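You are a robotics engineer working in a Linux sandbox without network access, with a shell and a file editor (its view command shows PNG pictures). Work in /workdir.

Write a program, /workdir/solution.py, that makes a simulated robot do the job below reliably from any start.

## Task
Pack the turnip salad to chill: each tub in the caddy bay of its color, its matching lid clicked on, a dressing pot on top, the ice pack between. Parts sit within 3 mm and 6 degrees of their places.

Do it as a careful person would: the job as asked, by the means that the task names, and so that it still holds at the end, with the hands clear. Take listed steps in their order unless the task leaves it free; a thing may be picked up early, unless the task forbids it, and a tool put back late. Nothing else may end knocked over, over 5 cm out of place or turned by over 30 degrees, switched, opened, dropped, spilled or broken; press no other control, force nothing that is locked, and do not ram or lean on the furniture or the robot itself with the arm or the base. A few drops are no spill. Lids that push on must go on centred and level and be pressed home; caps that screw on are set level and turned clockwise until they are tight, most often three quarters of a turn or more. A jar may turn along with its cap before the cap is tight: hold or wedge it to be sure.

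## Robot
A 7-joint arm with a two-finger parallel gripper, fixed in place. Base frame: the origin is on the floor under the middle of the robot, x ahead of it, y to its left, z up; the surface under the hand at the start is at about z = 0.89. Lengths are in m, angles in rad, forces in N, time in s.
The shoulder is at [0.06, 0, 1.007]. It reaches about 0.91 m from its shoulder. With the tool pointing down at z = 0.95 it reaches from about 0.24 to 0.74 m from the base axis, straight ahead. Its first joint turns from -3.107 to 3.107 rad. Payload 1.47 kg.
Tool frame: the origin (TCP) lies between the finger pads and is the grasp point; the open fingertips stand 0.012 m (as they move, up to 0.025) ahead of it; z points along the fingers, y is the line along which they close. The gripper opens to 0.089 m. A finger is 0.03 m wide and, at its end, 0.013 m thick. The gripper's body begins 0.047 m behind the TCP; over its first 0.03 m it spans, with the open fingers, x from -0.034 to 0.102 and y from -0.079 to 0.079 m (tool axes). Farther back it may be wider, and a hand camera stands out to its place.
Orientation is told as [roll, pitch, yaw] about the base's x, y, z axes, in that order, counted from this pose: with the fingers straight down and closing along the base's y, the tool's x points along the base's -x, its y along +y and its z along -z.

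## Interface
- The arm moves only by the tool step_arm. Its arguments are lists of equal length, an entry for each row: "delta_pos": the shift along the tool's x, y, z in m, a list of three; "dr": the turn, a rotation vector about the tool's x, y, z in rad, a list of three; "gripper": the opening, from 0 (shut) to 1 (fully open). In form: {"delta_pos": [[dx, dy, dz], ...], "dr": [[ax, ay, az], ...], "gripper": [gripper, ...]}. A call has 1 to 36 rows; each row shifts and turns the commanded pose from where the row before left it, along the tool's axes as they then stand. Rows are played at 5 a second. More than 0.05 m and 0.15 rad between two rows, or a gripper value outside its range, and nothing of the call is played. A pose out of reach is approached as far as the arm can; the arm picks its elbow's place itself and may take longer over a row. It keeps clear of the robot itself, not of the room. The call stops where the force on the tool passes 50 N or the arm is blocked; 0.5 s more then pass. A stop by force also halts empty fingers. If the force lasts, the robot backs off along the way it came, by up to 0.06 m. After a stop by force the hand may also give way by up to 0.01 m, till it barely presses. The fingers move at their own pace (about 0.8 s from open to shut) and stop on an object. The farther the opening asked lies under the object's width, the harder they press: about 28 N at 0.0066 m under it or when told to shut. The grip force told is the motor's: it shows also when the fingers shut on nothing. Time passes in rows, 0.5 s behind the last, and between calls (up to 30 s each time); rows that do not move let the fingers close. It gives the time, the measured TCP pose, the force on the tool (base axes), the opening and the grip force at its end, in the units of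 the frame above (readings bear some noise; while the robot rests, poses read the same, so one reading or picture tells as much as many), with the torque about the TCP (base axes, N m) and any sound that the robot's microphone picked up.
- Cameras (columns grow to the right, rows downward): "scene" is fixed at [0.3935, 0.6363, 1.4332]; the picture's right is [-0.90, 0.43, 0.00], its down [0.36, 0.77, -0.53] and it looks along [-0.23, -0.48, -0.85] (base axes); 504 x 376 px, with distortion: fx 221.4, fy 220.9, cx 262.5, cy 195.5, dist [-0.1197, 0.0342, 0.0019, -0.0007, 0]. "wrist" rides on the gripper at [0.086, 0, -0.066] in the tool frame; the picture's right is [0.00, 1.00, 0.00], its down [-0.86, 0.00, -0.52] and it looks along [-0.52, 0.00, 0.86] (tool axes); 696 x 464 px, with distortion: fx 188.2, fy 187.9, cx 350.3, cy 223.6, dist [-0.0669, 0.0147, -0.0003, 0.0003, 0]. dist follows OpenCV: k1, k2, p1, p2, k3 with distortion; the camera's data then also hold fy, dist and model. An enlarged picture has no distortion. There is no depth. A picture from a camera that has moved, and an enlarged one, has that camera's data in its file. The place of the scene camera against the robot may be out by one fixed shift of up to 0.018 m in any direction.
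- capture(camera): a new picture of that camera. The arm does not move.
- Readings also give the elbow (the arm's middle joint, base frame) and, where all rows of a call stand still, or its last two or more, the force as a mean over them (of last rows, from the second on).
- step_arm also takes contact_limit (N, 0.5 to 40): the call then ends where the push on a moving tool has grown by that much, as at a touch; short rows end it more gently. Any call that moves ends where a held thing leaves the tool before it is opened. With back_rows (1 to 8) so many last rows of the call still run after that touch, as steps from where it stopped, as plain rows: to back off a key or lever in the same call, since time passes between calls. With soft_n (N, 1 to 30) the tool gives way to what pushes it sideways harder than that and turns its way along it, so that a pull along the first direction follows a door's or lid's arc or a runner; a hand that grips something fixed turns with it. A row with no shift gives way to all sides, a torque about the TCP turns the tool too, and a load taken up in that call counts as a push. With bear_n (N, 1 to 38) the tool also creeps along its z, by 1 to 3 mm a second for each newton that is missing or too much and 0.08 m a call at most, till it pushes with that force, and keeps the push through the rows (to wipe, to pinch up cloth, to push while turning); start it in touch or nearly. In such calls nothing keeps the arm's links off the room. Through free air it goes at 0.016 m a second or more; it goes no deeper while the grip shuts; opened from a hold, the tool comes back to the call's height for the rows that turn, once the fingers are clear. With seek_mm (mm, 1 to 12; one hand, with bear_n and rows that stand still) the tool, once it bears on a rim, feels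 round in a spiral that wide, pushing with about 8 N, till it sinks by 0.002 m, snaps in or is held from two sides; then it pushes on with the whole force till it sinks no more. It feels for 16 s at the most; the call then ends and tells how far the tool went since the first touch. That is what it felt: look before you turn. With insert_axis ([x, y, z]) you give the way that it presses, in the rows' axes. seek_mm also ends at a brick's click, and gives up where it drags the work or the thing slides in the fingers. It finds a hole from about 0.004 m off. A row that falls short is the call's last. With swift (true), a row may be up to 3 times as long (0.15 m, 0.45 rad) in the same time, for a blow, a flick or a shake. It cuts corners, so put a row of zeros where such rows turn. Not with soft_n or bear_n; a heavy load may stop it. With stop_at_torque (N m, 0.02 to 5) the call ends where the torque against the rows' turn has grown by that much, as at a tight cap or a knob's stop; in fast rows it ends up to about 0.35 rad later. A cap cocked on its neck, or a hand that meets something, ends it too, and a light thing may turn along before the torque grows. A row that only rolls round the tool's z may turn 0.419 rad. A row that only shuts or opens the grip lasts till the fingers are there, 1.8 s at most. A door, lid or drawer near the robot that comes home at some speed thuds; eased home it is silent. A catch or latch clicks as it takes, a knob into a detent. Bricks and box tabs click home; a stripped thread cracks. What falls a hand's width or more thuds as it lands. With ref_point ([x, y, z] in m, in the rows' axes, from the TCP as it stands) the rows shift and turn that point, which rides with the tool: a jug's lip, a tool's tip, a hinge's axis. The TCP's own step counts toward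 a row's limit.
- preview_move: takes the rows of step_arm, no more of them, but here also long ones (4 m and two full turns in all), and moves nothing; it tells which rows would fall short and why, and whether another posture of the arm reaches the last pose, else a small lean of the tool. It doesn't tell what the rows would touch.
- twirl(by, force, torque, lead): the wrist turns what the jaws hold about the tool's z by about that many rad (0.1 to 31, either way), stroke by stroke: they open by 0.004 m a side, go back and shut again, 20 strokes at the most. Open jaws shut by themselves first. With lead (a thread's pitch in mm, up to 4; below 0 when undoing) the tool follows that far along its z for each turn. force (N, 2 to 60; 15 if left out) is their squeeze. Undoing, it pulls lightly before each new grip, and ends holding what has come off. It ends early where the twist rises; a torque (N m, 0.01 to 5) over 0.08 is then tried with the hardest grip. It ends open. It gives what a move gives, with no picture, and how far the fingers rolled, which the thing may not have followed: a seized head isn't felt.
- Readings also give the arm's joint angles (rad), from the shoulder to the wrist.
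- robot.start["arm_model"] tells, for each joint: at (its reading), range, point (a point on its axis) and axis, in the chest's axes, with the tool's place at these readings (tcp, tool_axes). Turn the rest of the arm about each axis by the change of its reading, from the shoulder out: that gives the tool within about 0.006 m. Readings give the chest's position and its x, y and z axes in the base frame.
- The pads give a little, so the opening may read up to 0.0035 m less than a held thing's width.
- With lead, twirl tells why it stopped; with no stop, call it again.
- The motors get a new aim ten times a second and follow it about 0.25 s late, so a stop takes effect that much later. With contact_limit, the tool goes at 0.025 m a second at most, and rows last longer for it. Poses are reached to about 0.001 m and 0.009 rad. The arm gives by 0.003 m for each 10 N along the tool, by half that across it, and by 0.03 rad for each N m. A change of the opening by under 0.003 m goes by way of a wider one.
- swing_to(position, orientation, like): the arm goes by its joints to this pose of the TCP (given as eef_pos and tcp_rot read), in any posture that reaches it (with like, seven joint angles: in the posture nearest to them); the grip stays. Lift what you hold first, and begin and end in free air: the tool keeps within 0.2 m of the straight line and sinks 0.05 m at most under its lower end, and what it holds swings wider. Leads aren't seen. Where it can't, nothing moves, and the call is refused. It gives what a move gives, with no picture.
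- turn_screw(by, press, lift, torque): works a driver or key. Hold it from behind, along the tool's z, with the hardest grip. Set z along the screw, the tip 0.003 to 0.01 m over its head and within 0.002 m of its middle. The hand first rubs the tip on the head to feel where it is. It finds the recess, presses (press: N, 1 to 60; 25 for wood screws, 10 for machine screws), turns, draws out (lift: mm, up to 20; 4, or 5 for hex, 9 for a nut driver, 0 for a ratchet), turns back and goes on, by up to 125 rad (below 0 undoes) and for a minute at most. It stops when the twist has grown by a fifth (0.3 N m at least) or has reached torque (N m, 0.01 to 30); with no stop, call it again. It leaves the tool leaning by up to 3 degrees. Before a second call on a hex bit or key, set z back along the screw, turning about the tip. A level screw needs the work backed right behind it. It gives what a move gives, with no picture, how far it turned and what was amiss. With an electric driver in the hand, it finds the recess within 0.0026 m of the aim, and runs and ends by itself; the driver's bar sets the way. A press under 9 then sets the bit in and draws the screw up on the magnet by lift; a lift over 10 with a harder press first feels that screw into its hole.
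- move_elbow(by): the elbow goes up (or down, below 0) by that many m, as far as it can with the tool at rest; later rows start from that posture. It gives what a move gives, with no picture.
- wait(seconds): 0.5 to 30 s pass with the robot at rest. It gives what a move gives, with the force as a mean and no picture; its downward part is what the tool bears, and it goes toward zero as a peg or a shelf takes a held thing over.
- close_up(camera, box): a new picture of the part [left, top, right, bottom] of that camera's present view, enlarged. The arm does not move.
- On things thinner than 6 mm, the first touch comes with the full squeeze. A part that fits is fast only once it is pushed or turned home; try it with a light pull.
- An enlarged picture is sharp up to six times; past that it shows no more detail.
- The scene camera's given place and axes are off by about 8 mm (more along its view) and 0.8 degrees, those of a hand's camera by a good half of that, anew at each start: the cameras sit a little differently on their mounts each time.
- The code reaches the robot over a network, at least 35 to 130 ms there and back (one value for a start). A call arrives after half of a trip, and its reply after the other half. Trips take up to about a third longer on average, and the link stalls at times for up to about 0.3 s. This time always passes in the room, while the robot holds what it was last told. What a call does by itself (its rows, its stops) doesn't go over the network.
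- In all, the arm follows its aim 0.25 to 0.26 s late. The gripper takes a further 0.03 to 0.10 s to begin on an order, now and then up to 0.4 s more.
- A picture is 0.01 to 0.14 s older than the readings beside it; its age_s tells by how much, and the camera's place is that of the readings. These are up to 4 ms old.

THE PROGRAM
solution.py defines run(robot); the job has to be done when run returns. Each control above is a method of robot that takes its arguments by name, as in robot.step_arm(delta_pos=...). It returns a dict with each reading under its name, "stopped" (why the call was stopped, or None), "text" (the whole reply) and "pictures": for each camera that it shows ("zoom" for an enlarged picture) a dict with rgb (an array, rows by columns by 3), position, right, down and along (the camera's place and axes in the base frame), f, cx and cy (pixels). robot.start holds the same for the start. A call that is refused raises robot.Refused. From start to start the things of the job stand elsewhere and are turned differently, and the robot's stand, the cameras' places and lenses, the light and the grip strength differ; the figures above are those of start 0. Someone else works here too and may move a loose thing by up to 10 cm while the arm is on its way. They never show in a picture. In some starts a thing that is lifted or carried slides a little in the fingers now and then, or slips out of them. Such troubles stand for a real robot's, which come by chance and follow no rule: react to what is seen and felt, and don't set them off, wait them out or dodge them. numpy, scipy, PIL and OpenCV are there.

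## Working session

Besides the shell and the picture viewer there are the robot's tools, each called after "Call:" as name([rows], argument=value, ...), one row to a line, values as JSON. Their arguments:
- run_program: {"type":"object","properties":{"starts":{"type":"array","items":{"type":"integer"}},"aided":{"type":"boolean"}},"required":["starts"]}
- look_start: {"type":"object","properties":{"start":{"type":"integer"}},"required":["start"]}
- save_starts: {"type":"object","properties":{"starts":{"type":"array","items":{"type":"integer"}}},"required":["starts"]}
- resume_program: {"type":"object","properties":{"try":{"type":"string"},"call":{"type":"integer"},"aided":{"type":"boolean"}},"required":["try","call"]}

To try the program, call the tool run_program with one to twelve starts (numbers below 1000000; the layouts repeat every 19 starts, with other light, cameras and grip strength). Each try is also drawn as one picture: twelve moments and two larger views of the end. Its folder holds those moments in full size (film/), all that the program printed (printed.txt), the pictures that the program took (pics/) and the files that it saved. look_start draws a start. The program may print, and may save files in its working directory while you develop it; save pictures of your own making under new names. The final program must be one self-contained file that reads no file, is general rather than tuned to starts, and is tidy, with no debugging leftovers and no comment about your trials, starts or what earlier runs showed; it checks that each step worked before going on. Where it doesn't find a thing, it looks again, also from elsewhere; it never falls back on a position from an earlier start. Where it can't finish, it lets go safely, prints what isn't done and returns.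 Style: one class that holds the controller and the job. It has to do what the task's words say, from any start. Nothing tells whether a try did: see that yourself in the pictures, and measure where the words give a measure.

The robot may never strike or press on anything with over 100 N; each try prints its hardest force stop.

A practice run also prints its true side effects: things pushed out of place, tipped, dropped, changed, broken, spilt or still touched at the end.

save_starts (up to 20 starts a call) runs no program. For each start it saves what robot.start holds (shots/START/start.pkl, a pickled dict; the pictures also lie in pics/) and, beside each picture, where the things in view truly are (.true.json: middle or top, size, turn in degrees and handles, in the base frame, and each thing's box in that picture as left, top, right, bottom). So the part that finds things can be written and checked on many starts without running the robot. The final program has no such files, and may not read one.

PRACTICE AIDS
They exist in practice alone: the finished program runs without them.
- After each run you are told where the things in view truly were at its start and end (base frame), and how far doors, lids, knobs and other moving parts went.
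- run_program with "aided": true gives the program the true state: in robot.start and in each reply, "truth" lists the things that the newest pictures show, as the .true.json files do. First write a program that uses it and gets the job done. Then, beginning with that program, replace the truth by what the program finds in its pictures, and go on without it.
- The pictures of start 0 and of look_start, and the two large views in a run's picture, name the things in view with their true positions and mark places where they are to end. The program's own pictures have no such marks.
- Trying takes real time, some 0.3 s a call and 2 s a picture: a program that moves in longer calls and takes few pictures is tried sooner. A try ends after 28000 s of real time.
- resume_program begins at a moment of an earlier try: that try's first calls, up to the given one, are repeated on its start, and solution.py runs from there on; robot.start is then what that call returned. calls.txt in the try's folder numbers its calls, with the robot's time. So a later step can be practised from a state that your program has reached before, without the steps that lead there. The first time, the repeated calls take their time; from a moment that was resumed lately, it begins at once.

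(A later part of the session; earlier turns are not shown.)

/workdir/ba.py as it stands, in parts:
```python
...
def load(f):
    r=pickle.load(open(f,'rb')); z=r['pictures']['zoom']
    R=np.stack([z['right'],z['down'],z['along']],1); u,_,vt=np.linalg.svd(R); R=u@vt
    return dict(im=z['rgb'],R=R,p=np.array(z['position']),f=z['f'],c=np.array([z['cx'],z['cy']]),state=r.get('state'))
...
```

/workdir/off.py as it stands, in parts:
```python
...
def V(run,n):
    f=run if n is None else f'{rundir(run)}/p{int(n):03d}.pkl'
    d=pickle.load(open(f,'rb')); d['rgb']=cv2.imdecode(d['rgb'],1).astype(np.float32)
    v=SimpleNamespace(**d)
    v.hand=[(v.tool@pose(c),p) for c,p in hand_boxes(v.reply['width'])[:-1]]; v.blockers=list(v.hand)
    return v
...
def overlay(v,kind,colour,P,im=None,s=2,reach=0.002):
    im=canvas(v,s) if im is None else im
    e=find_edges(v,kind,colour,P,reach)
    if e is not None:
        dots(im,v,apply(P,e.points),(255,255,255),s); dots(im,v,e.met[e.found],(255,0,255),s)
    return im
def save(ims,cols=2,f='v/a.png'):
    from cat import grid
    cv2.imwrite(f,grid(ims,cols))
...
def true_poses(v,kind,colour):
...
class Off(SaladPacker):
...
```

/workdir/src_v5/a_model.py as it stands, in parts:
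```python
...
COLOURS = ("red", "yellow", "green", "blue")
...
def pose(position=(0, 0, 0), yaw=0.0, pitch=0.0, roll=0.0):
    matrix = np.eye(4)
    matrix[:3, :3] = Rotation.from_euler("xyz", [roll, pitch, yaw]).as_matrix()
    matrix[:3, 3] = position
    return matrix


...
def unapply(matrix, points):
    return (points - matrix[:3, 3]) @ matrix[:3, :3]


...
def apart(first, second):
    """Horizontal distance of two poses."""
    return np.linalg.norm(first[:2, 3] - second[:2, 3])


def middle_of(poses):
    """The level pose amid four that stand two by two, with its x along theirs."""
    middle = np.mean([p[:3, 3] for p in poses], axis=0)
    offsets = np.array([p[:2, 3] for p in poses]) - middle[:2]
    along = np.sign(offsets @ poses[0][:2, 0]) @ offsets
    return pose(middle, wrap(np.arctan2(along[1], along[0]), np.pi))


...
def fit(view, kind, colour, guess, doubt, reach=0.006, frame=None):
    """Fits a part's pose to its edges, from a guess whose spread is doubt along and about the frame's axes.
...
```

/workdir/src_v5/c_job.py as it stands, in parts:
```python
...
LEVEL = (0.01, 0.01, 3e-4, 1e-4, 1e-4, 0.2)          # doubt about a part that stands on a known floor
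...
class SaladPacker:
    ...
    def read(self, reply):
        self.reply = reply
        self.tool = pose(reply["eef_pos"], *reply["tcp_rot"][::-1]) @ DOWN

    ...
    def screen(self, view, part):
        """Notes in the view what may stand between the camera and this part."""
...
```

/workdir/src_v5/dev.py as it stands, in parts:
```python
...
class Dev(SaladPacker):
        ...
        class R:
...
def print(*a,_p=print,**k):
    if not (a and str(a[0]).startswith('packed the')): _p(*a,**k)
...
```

```bash
cd /workdir; ls runs/023_start387 | grep -v "^p[0-9]"; cat > t21.py <<'EOF'
import pickle,glob,numpy as np,sys
exec(open('src/a_model.py').read())
E={k:[] for k in ('tub','lid','pot','ice','icebel','seatbel')}
for run in sorted(sum((glob.glob(f'runs/{r}_start*') for r in sys.argv[1:]),[])):
    fs=sorted(glob.glob(run+'/p[0-9]*.pkl'))
    d=pickle.load(open(fs[-1],'rb')); T=d['T']; P=d['parts']
    c=T['stoneware caddy']; 
    tubs=np.array([T[k+' salad tub']['centre'][:2] for k in COLOURS])
    yaw=np.radians(c['yaw']); R=np.array([[np.cos(yaw),np.sin(yaw)],[-np.sin(yaw),np.cos(yaw)]])
    loc=lambda p:R@(np.array(p[:2])-c['centre'][:2])*1000
    bays=np.array([(-1,1),(1,1),(-1,-1),(1,-1)])*(54.5,58)
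    t=np.array([loc(x) for x in tubs])-bays
    l=np.array([loc(T[k+' tub lid']['centre']) for k in COLOURS])-bays
    pots=np.array([loc(x['centre']) for x in d['pots_t']]); p=np.array([min(pots-b,key=np.linalg.norm) for b in bays])
    i=loc(T['ice pack']['centre']); ib=loc(P['ice pack'][2][:3,3]); sb=loc(np.mean([P[k+' lid'][2][:3,3] for k in COLOURS],axis=0)); bb=loc(np.mean([P[k+' bay'][2][:3,3] for k in COLOURS],axis=0))
    print(run[5:],'tub',np.linalg.norm(t,axis=1).round(1),'pot',np.linalg.norm(p,axis=1).round(1),'ice',i.round(1),'seen',ib.round(1),'lids mid',sb.round(1),'bays mid',bb.round(1))
    E['tub']+=list(t); E['lid']+=list(l); E['pot']+=list(p); E['ice'].append(i); E['icebel'].append(ib-bb); E['seatbel'].append(sb-bb)
for k,v in E.items(): v=np.array(v); print(k,'mean',v.mean(0).round(2),'sd',v.std(0).round(2),'max',np.linalg.norm(v,axis=1).max().round(2))
EOF
python3 t21.py 016 023
```

```text
calls.txt
film
film.png
log.txt
pics
printed.txt
solution.py
016_start10 tub [0.7 0.7 0.7 1.6] pot [1.5 1.6 0.8 0.7] ice [-0.7  0.7] seen [-0.8 -0.1] lids mid [-0.2  0.1] bays mid [ 0.3 -0.2]
016_start100 tub [1.5 1.5 0.7 1.5] pot [1.6 1.5 1.6 1.5] ice [0.  1.4] seen [0.2 1.1] lids mid [0.7 0.9] bays mid [ 0. -0.]
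016_start101 tub [0.7 0.8 0.7 0.7] pot [1.6 0.7 0.7 0.8] ice [0. 0.] seen [-0.2  0.1] lids mid [-0.3  0.3] bays mid [-0.4 -0.3]
016_start16 tub [1.5 0.7 0.7 0.7] pot [1.5 1.6 0.8 1.6] ice [-0.7  0.7] seen [-0.8  0.6] lids mid [-0.4  0.9] bays mid [-0.4 -0.3]
016_start18 tub [1.1 2.4 1.  0.4] pot [2.5 1.9 1.7 1.2] ice [ 1.4 -0. ] seen [ 0.7 -0.3] lids mid [ 1.  -0.3] bays mid [-0.  -0.4]
016_start19 tub [1.7 1.8 0.5 0.7] pot [0.8 0.9 0.5 0.9] ice [0. 0.] seen [-0.4 -0.1] lids mid [-0.5  0.2] bays mid [0.  0.2]
016_start2 tub [1.5 0.7 0.7 0.8] pot [1.6 0.7 0.7 1.6] ice [-1.4  0. ] seen [-1.5 -0.7] lids mid [-0.6  0.1] bays mid [ 0.1 -0.3]
016_start24 tub [0.7 1.5 0.7 0.7] pot [1.6 2.1 0.7 1.6] ice [0.  1.4] seen [-0.1  1.1] lids mid [0.2 1. ] bays mid [-0.   0.3]
016_start31 tub [1.  0.5 1.  0.6] pot [2.4 0.5 1.9 0.6] ice [0. 0.] seen [0.2 0.1] lids mid [-0.1  0.7] bays mid [-0.1  0.1]
016_start4 tub [1.4 1.5 0.6 0.7] pot [1.5 1.6 1.6 1.7] ice [0.7 0.7] seen [0.8 0.6] lids mid [0.9 1.1] bays mid [0.5 0.2]
016_start6 tub [0.7 1.6 0.7 1.6] pot [0.7 1.6 1.6 1.6] ice [0. 0.] seen [ 0.2 -0.2] lids mid [0.3 0.6] bays mid [-0.1 -0.3]
016_start8 tub [1.6 0.8 1.7 0.9] pot [0.5 0.7 1.7 0.9] ice [0.7 0.7] seen [0.7 0.4] lids mid [-0.4  0.1] bays mid [-0.2 -0.4]
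023_start381 tub [1.5 2.1 0.2 1.1] pot [0.5 2.1 1.5 1.1] ice [0.8 0.7] seen [-0.1  0.6] lids mid [0.3 0.6] bays mid [-0.5  0.5]
023_start383 tub [0.7 0.8 1.6 0.7] pot [0.7 1.6 1.6 0.7] ice [ 1.4 -0. ] seen [1.5 0.4] lids mid [0.4 0.3] bays mid [-0.   0.4]
023_start386 tub [0.7 0.7 0.7 0.7] pot [0.7 0.7 0.7 1.6] ice [ 1.4 -0. ] seen [ 0.9 -0.3] lids mid [0.4 0.2] bays mid [-0.1 -0.3]
023_start387 tub [1.6 1.8 1.3 1.8] pot [0.5 1.8 1.3 2.3] ice [-1.4  1.5] seen [-1.7  1.4] lids mid [-0.4  0.8] bays mid [0.2 0.2]
023_start389 tub [0.7 0.8 1.5 0.8] pot [0.7 0.8 1.5 1.6] ice [0.7 0.7] seen [0.1 0.3] lids mid [-0.4  0.5] bays mid [-0.4 -0.5]
023_start391 tub [1.6 0.7 0.7 0.7] pot [1.6 0.7 0.7 1.6] ice [0.  1.4] seen [0.1 0.9] lids mid [0.6 0.8] bays mid [0.6 0. ]
023_start393 tub [1.6 1.6 0.7 1.6] pot [1.5 2.9 0.7 1.6] ice [-1.4  1.4] seen [-1.5  1.3] lids mid [-0.1  1.1] bays mid [-0.2  0.4]
023_start394 tub [1.5 0.7 1.6 0.7] pot [2.5 1.5 2.5 0.7] ice [0. 0.] seen [-0.5  0.1] lids mid [-0.1  1.1] bays mid [-0.2  0.2]
023_start395 tub [1.4 0.5 0.6 0.8] pot [1.9 0.5 1.  0.8] ice [-0.7  0.7] seen [-1.   0.8] lids mid [0.5 0.3] bays mid [0.6 0.4]
023_start396 tub [0.7 0.7 0.7 0.8] pot [1.5 1.6 0.7 0.7] ice [ 0.7 -0.7] seen [ 0.2 -1. ] lids mid [-0.4  0.3] bays mid [-0.3 -0.2]
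023_start397 tub [0.7 1.6 1.6 1.6] pot [0.7 0.7 1.6 0.7] ice [0.7 0.7] seen [0.7 0.6] lids mid [0.3 1.3] bays mid [-0.2  0.4]
023_start398 tub [1.  0.5 1.  1. ] pot [1.  0.5 0.5 1. ] ice [-1.4  0. ] seen [-1.3  0.2] lids mid [-0.1  0.1] bays mid [ 0.2 -0.5]
tub mean [-0.11  0.65] sd [0.65 0.66] max 2.39
lid mean [-0.11  0.65] sd [0.65 0.66] max 2.39
pot mean [-0.04  0.66] sd [0.79 0.91] max 2.91
ice mean [0.03 0.5 ] sd [0.87 0.6 ] max 2.0
icebel mean [-0.12  0.34] sd [0.92 0.5 ] max 2.28
seatbel mean [0.11 0.55] sd [0.43 0.34] max 1.17
```

```bash
cd /workdir; grep -B3 -A4 "has moved" runs/023_*/log.txt | grep -v discover | sed 's/runs.023_start//; s/log.txt//' | cut -c1-170; echo; grep -h "lower False" runs/023_*/log.txt | cut -c1-120; grep -c "lower True" runs/023_*/log.txt | tr '\n' ' '; echo; grep -E "update .* (True|False) sc 0\.[0-7]" runs/023_*/log.txt | sed 's/runs.023_start//; s/log.txt//' | cut -c1-150 | head -40
```

```text
381/-STEP pack red lid True call 137 t 217.4 cpu 41 elb 1.18 j1 1.38
381/-  p35 update yellow lid True sc 1.00 sp 0.07 z 0.8948 tilt 0.0 err [-0.5 -0.3  1.1] yaw -0.6 truetilt 0
381/-  TRUTH moved yellow tub lid [0.698, 0.043, 0.904] [0.713, 0.088, 0.904] -44.0 0 call 141
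381/:TROUBLE call 141 t 226.8: the yellow lid has moved
381/-STEP pick yellow lid False call 141 t 226.8 cpu 44 elb 1.18 j1 1.38
381/-  p37 update yellow lid False sc 0.05 sp 0.66 z 0.8948 tilt 0.0 err [-19.3 -49.1   1.1] yaw -6.7 truetilt 0
381/-  p39 update yellow lid True sc 0.99 sp 0.06 z 0.8948 tilt 0.0 err [-0.6 -0.8  1.1] yaw 0.1 truetilt 0
--
391/-  p56 update pot for the red lid True sc 1.00 sp 0.11 z 0.9534 tilt 0.0 err [-0.  -0.5 -0.6] yaw 0.0 truetilt 0
391/-STEP pack pot for the red lid True call 255 t 378.1 cpu 75 elb 1.19 j1 1.51
391/-  p57 update pot for the yellow lid True sc 0.99 sp 0.10 z 0.8936 tilt 0.0 err [ 0.5  0.5 -0.4] yaw 0.0 truetilt 0
391/:TROUBLE call 259 t 386.7: the pot for the yellow lid has moved
391/-STEP pick pot for the yellow lid False call 259 t 386.7 cpu 80 elb 1.19 j1 1.51
391/-  p59 update pot for the yellow lid False sc 0.00 sp 0.64 z 0.8936 tilt 0.0 err [-25.5 -19.4  -0.4] yaw 0.0 truetilt 0
391/-  p61 update pot for the yellow lid True sc 1.00 sp 0.09 z 0.8936 tilt 0.0 err [-0.4  0.2 -0.4] yaw 0.0 truetilt 0
--
391/-  p80 update blue lid True sc 0.98 sp 0.07 z 0.9428 tilt 0.0 err [ 0.8 -1.  -0.9] yaw 0.2 truetilt 0
391/-  p81 update ice pack True sc 0.88 sp 0.26 z 0.8936 tilt 0.0 err [ 0.3 -0.1 -0.4] yaw -0.2 truetilt 0
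391/-  unwind [ 0.83 -0.38 -0.53  2.1  -0.19  1.38 -0.38] [ 0.3  -0.32 -0.09  2.04 -0.02  1.42 -0.53] 3.6 
391/:TROUBLE call 342 t 490.7: the ice pack has moved
391/-STEP pick ice pack False call 342 t 490.7 cpu 98 elb 1.19 j1 1.51
391/-  p83 update ice pack True sc 0.82 sp 0.37 z 0.8936 tilt 0.0 err [ 0.1 -0.6 -0.4] yaw -0.2 truetilt 0
391/-TROUBLE call 344 t 492.0: the ice pack does not sit in its place
391/-STEP pack ice pack False call 344 t 492.0 cpu 99 elb 1.19 j1 1.51
--
398/-  p54 update pot for the red lid True sc 1.00 sp 0.09 z 0.9541 tilt 0.0 err [-0.1  0.4  0.1] yaw 0.0 truetilt 0
398/-STEP pack pot for the red lid True call 285 t 407.7 cpu 61 elb 1.15 j1 1.39
398/-  p55 update pot for the yellow lid True sc 1.00 sp 0.09 z 0.8943 tilt 0.0 err [-0.3  0.3  0.3] yaw 0.0 truetilt 0
398/:TROUBLE call 289 t 418.9: the pot for the yellow lid has moved
398/-STEP pick pot for the yellow lid False call 289 t 418.9 cpu 67 elb 1.15 j1 1.39
398/-  p57 update pot for the yellow lid False sc 0.00 sp 0.56 z 0.8943 tilt 0.0 err [-21.5 -36.1   0.3] yaw 0.0 truetilt 0
398/-  p59 update pot for the yellow lid True sc 1.00 sp 0.09 z 0.8943 tilt 0.0 err [-0.5 -0.1  0.3] yaw 0.0 truetilt 0

  lower False off [ 0.2 -0.3 13.7] F [0.9, 0.6, -1.0] [-0.04, 0.01, -0.01]
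  lower False off [ 0.3 -0.  14.2] F [0.0, 0.4, -0.3] [0.02, 0.03, 0.01]
  lower False off [-0.1 -1.   5.1] F [0.2, 0.7, -1.7] [0.01, 0.0, 0.0]
  lower False off [ 1.2 -0.2 15.3] F [-0.9, 0.2, -2.3] [0.01, 0.01, 0.01]
runs/023_start381/log.txt:13 runs/023_start383/log.txt:13 runs/023_start386/log.txt:13 runs/023_start387/log.txt:13 runs/023_start389/log.txt:13 runs/023_start391/log.txt:13 runs/023_start393/log.txt:13 runs/023_start394/log.txt:13 runs/023_start395/log.txt:13 runs/023_start396/log.txt:13 runs/023_start397/log.txt:13 runs/023_start398/log.txt:13 
381/:  p37 update yellow lid False sc 0.05 sp 0.66 z 0.8948 tilt 0.0 err [-19.3 -49.1   1.1] yaw -6.7 truetilt 0
391/:  p59 update pot for the yellow lid False sc 0.00 sp 0.64 z 0.8936 tilt 0.0 err [-25.5 -19.4  -0.4] yaw 0.0 truetilt 0
391/:  p88 update ice pack True sc 0.79 sp 0.39 z 0.8936 tilt 0.0 err [ 0.  -0.9 -0.4] yaw -0.2 truetilt 0
393/:  p12 update red tub False sc 0.00 sp 10.00 z 0.8946 tilt 0.0 err [ 72.7 -24.4   0.6] yaw -1.1 truetilt 0
393/:  p38 update red tub True sc 0.76 sp 0.13 z 0.8998 tilt 0.0 err [0.4 0.4 0.8] yaw 0.3 truetilt 0
393/:  p53 update blue tub True sc 0.72 sp 0.13 z 0.8998 tilt 0.0 err [ 0.1 -0.8  0.8] yaw 0.3 truetilt 0
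398/:  p57 update pot for the yellow lid False sc 0.00 sp 0.56 z 0.8943 tilt 0.0 err [-21.5 -36.1   0.3] yaw 0.0 truetilt 0
```

```bash
cd /workdir; cat > t22.py <<'EOF'
import pickle,glob,numpy as np,sys
exec(open('src/a_model.py').read()+open('src/b_hand.py').read()+open('src/c_job.py').read().split('class SaladPacker')[0])
E={k:[] for k in ('tub-bay','lid-tub','lid-bay','pot-lid','pot-bay')}
H=[]
for run in sorted(sum((glob.glob(f'runs/{r}_start*') for r in sys.argv[1:]),[])):
    fs=sorted(glob.glob(run+'/p[0-9]*.pkl'))
    d=pickle.load(open(fs[-1],'rb')); P={k:v[2] for k,v in d['parts'].items()}
    R=middle_of([P[c+' bay'] for c in COLOURS])[:2,:2].T
    for c in COLOURS:
        b,t,l,p=[P[n][:2,3] for n in (c+' bay',c+' tub',c+' lid',f'pot for the {c} lid')]
        for k,v in zip(E,(t-b,l-t,l-b,p-l,p-b)): E[k].append(R@v*1000)
for k,v in E.items(): v=np.array(v); n=np.linalg.norm(v,axis=1); print(k,'mean',v.mean(0).round(2),'sd',v.std(0).round(2),'range',v.min(0).round(1),v.max(0).round(1),'norm 90/max',np.percentile(n,[90,100]).round(2))
EOF
python3 t22.py 016 023; cat off.py | head -40; cat t14.py
```

```text
tub-bay mean [-0.08 -0.02] sd [0.56 0.54] range [-1.3 -1.2] [1.1 1.1] norm 90/max [1.14 1.56]
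lid-tub mean [0.19 0.57] sd [0.38 0.59] range [-0.7 -1.4] [1.1 2.2] norm 90/max [1.41 2.3 ]
lid-bay mean [0.11 0.55] sd [0.58 0.57] range [-1.1 -1.2] [1.5 1.8] norm 90/max [1.36 1.84]
pot-lid mean [-0.15  0.2 ] sd [0.46 0.5 ] range [-1.2 -1. ] [0.9 1.3] norm 90/max [1.05 1.37]
pot-bay mean [-0.04  0.75] sd [0.71 0.8 ] range [-1.6 -1.9] [1.6 2.2] norm 90/max [1.87 2.34]
import sys,pickle,cv2,numpy as np,glob
import importlib.util
exec(open('src/a_model.py').read()+open('src/b_hand.py').read()+open('src/c_job.py').read())
np.set_printoptions(suppress=True,precision=4,linewidth=200)
def rundir(run):
    return (glob.glob(f'runs/{run}') or sorted(glob.glob(f'runs/{run}*')))[0]
def V(run,n):
    f=run if n is None else f'{rundir(run)}/p{int(n):03d}.pkl'
    d=pickle.load(open(f,'rb')); d['rgb']=cv2.imdecode(d['rgb'],1).astype(np.float32)
    v=SimpleNamespace(**d)
    v.hand=[(v.tool@pose(c),p) for c,p in hand_boxes(v.reply['width'])[:-1]]; v.blockers=list(v.hand)
    return v
def canvas(v,s=2):
    return cv2.resize(v.rgb[...,::-1].astype(np.uint8),None,fx=s,fy=s,interpolation=cv2.INTER_CUBIC)
def dots(im,v,pts,col,s=2,r=1):
    for p in project(v,pts): 
        q=((p+.5)*s-.5)*16
        if np.all(np.abs(q)<1e6): cv2.circle(im,(int(q[0]),int(q[1])),16*r,col,-1,cv2.LINE_AA,4)
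def overlay(v,kind,colour,P,im=None,s=2,reach=0.002):
    im=canvas(v,s) if im is None else im
    e=find_edges(v,kind,colour,P,reach)
    if e is not None:
        dots(im,v,apply(P,e.points),(255,255,255),s); dots(im,v,e.met[e.found],(255,0,255),s)
    return im
def save(ims,cols=2,f='v/a.png'):
    from cat import grid
    cv2.imwrite(f,grid(ims,cols))
NAMES={'tub':'%s salad tub','lid':'%s tub lid'}
def true_poses(v,kind,colour):
    h={'tub':0.026,'lid':0.0103,'pot':0.019,'ice':0.043,'bay':0}[kind]
    if kind=='pot': return [pose(np.array(t['centre'])-(0,0,h)) for t in v.pots_t]
    t=v.T.get({'tub':colour+' salad tub','lid':colour+' tub lid','ice':'ice pack','bay':'stoneware caddy'}[kind])
    if t is None: return []
    P=pose(np.array(t['centre'])-(0,0,h),np.radians(t['yaw']))
    if kind=='bay':
        a,b=dict(zip(COLOURS,[(-1,1),(1,1),(-1,-1),(1,-1)]))[colour]; P=P@pose((a*.0545,b*.058,-.006))
    return [P]
class Off(SaladPacker):
    def __init__(self,v,known=True):
        self.counter=v.counter; self.tool=v.tool; self.mount=v.mount; self.grip=v.grip; self.reply=v.reply
from off import *
ims=[]
for a in sys.argv[1:]:
    run,n=a.split(':')
    v=V(run,int(n)); im=canvas(v,1); cv2.putText(im,a,(5,20),0,.6,(0,0,255),2); ims.append(im)
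save(ims,3)
```

```bash
cd /workdir; sed -n 40,60p off.py; cat > t23.py <<'EOF'
from off import *
ims=[]; S={}
for run in sorted(sum((glob.glob(f'runs/{r}_start*') for r in sys.argv[1:]),[])):
    for f in sorted(glob.glob(run+'/p[0-9]*.pkl')):
        d=pickle.load(open(f,'rb'))
        if 'pick' not in d['why']: continue
        v=V(f,None); o=Off(v)
        part=min((p for p in o.loose if p.pose is not None and not p.packed),key=lambda p:apart(p.pose,v.tool))
        c=fit(o.screen(v,part),part.kind,part.colour,part.pose,LEVEL)
        S.setdefault(part.kind,[]).append((c.score,apart(c.pose,part.pose)*1000))
        if c.score<0.7 or apart(c.pose,part.pose)>.002:
            print(f[5:],part.name,'%.2f'%c.score,(unapply(part.pose,c.pose[:3,3])*1000).round(1),'sp %.1f'%(c.spread*1000))
            if part.kind=='ice' and len(ims)<6: im=overlay(v,part.kind,part.colour,part.pose,s=1,reach=.004); cv2.putText(im,f[5:],(5,20),0,.6,(0,0,255),2); ims.append(im)
for k,a in S.items(): a=np.array(a); print(k,len(a),np.percentile(a[:,0],[0,5,50]).round(2),np.percentile(a[:,1],[50,95,100]).round(1))
save(ims,3)
EOF
python3 t23.py 015 016 023
```

```text
        self.counter=v.counter; self.tool=v.tool; self.mount=v.mount; self.grip=v.grip; self.reply=v.reply
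        self.bays = {c: new_part("bay", c, f"{c} bay") for c in COLOURS}
        self.tubs = {c: new_part("tub", c, f"{c} tub", self.bays[c]) for c in COLOURS}
        self.lids = {c: new_part("lid", c, f"{c} lid", self.tubs[c]) for c in COLOURS}
        self.pots = {c: new_part("pot", "white", f"pot for the {c} lid", self.lids[c]) for c in COLOURS}
        self.ice = new_part("ice", "mint", "ice pack")
        self.loose = [*self.tubs.values(), *self.lids.values(), *self.pots.values(), self.ice]
        self.parts = [*self.bays.values(), *self.loose]; self.by={p.name:p for p in self.parts}
        self.held=self.by.get(v.held); self.shoulder=np.array([.06,0,1.007]); self.opening=v.reply['width']
        if known:
            for p in self.parts: p.pose=v.parts[p.name][2]; p.packed=v.parts[p.name][3]
        self.caddy=true_poses(v,'bay','red') and middle_of([true_poses(v,'bay',c)[0] for c in COLOURS])
        if isinstance(self.caddy,list): self.caddy=np.eye(4)
015_start11/p016.pkl yellow tub 0.65 [ 0.2  0.1 -0.1] sp 0.1
015_start11/p060.pkl pot for the yellow lid 0.19 [-1.3  3.  -0. ] sp 0.6
015_start13/p016.pkl yellow tub 0.68 [-0.3  0.1  0. ] sp 0.1
015_start15/p016.pkl yellow tub 0.60 [ 0.2  0.  -0.2] sp 0.1
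015_start16/p090.pkl ice pack 0.43 [-5.  -0.6  0. ] sp 0.5
015_start16/p096.pkl ice pack 0.27 [ 2.2  1.4 -0. ] sp 1.1
015_start16/p102.pkl ice pack 0.43 [-1.  3.  0.] sp 0.7
015_start16/p108.pkl ice pack 0.43 [ 0.2  3.8 -0. ] sp 0.9
015_start17/p016.pkl yellow tub 0.68 [-0.1  0.2 -0.2] sp 0.1
015_start6/p067.pkl ice pack 0.60 [-1.9 -0.1  0. ] sp 0.3
016_start6/p080.pkl ice pack 0.53 [ 1.9 -0.9  0. ] sp 0.3
016_start6/p089.pkl ice pack 0.39 [ 2.5 -0.2  0. ] sp 0.3
016_start6/p095.pkl ice pack 0.35 [1.3 0.3 0. ] sp 0.5
016_start6/p101.pkl ice pack 0.38 [0.9 1.  0. ] sp 0.5
016_start8/p071.pkl pot for the blue lid 0.12 [-0.4  1.  -0. ] sp 1.8
023_start381/p036.pkl yellow lid 0.03 [0.4 2.6 0. ] sp 0.9
023_start383/p017.pkl yellow tub 0.61 [ 0.2  0.2 -0.1] sp 0.2
023_start391/p058.pkl pot for the yellow lid 0.20 [-0.5 -1.7  0. ] sp 0.8
023_start391/p082.pkl ice pack 0.84 [-3.6 -0.   0. ] sp 0.2
023_start398/p056.pkl pot for the yellow lid 0.14 [ 5.5 -3.9  0. ] sp 1.5
tub 145 [0.6  0.72 0.96] [0.3 0.6 0.8]
lid 144 [0.03 0.84 0.98] [0.3 0.6 2.6]
pot 147 [0.12 0.95 0.99] [0.3 0.8 6.7]
ice 57 [0.27 0.39 0.97] [0.5 3.3 5.1]
```

View /workdir/v/a.png

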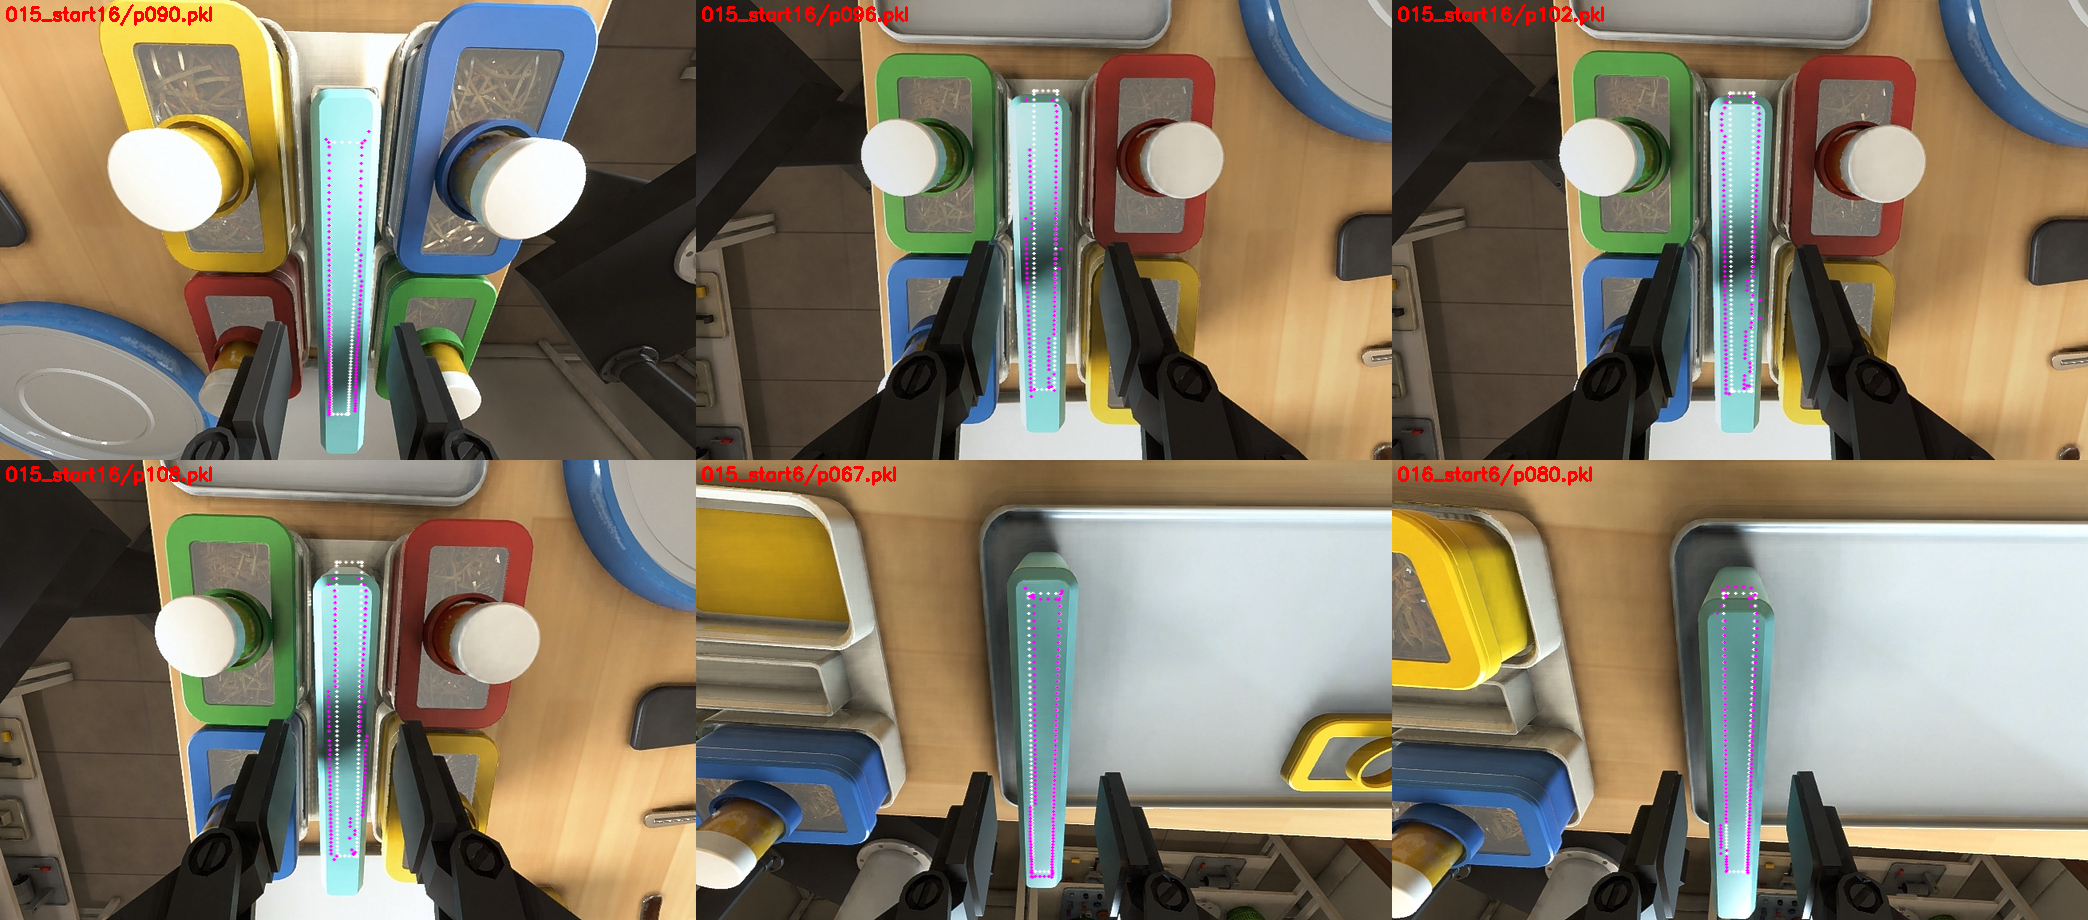

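```bash
cd /workdir; cat > t24.py <<'EOF'
from off import *
ims=[]
for n in (81,82,83):
    v=V('023_start391',n); o=Off(v); p=o.ice; o.screen(v,p)
    T=true_poses(v,'ice','mint')[0]
    c=fit(v,'ice','mint',p.pose,LEVEL); print(n,c.score,unapply(T,c.pose[:3,3])*1000,unapply(T,p.pose[:3,3])*1000)
    im=overlay(v,'ice','mint',c.pose,s=2,reach=.002); ims.append(im[:,400:1000])
save(ims,3)
EOF
python3 t24.py
```

```text
81 0.8086464481074929 [-0.3956 -0.2714 -0.3361] [ 0.1207 -0.3515 -0.3654]
82 0.8409950513262553 [-3.4343 -0.3017 -0.3228] [ 0.1249 -0.2702 -0.3654]
83 0.7352570674975855 [-0.5589 -0.4899 -0.3546] [ 0.1249 -0.2702 -0.3654]
```

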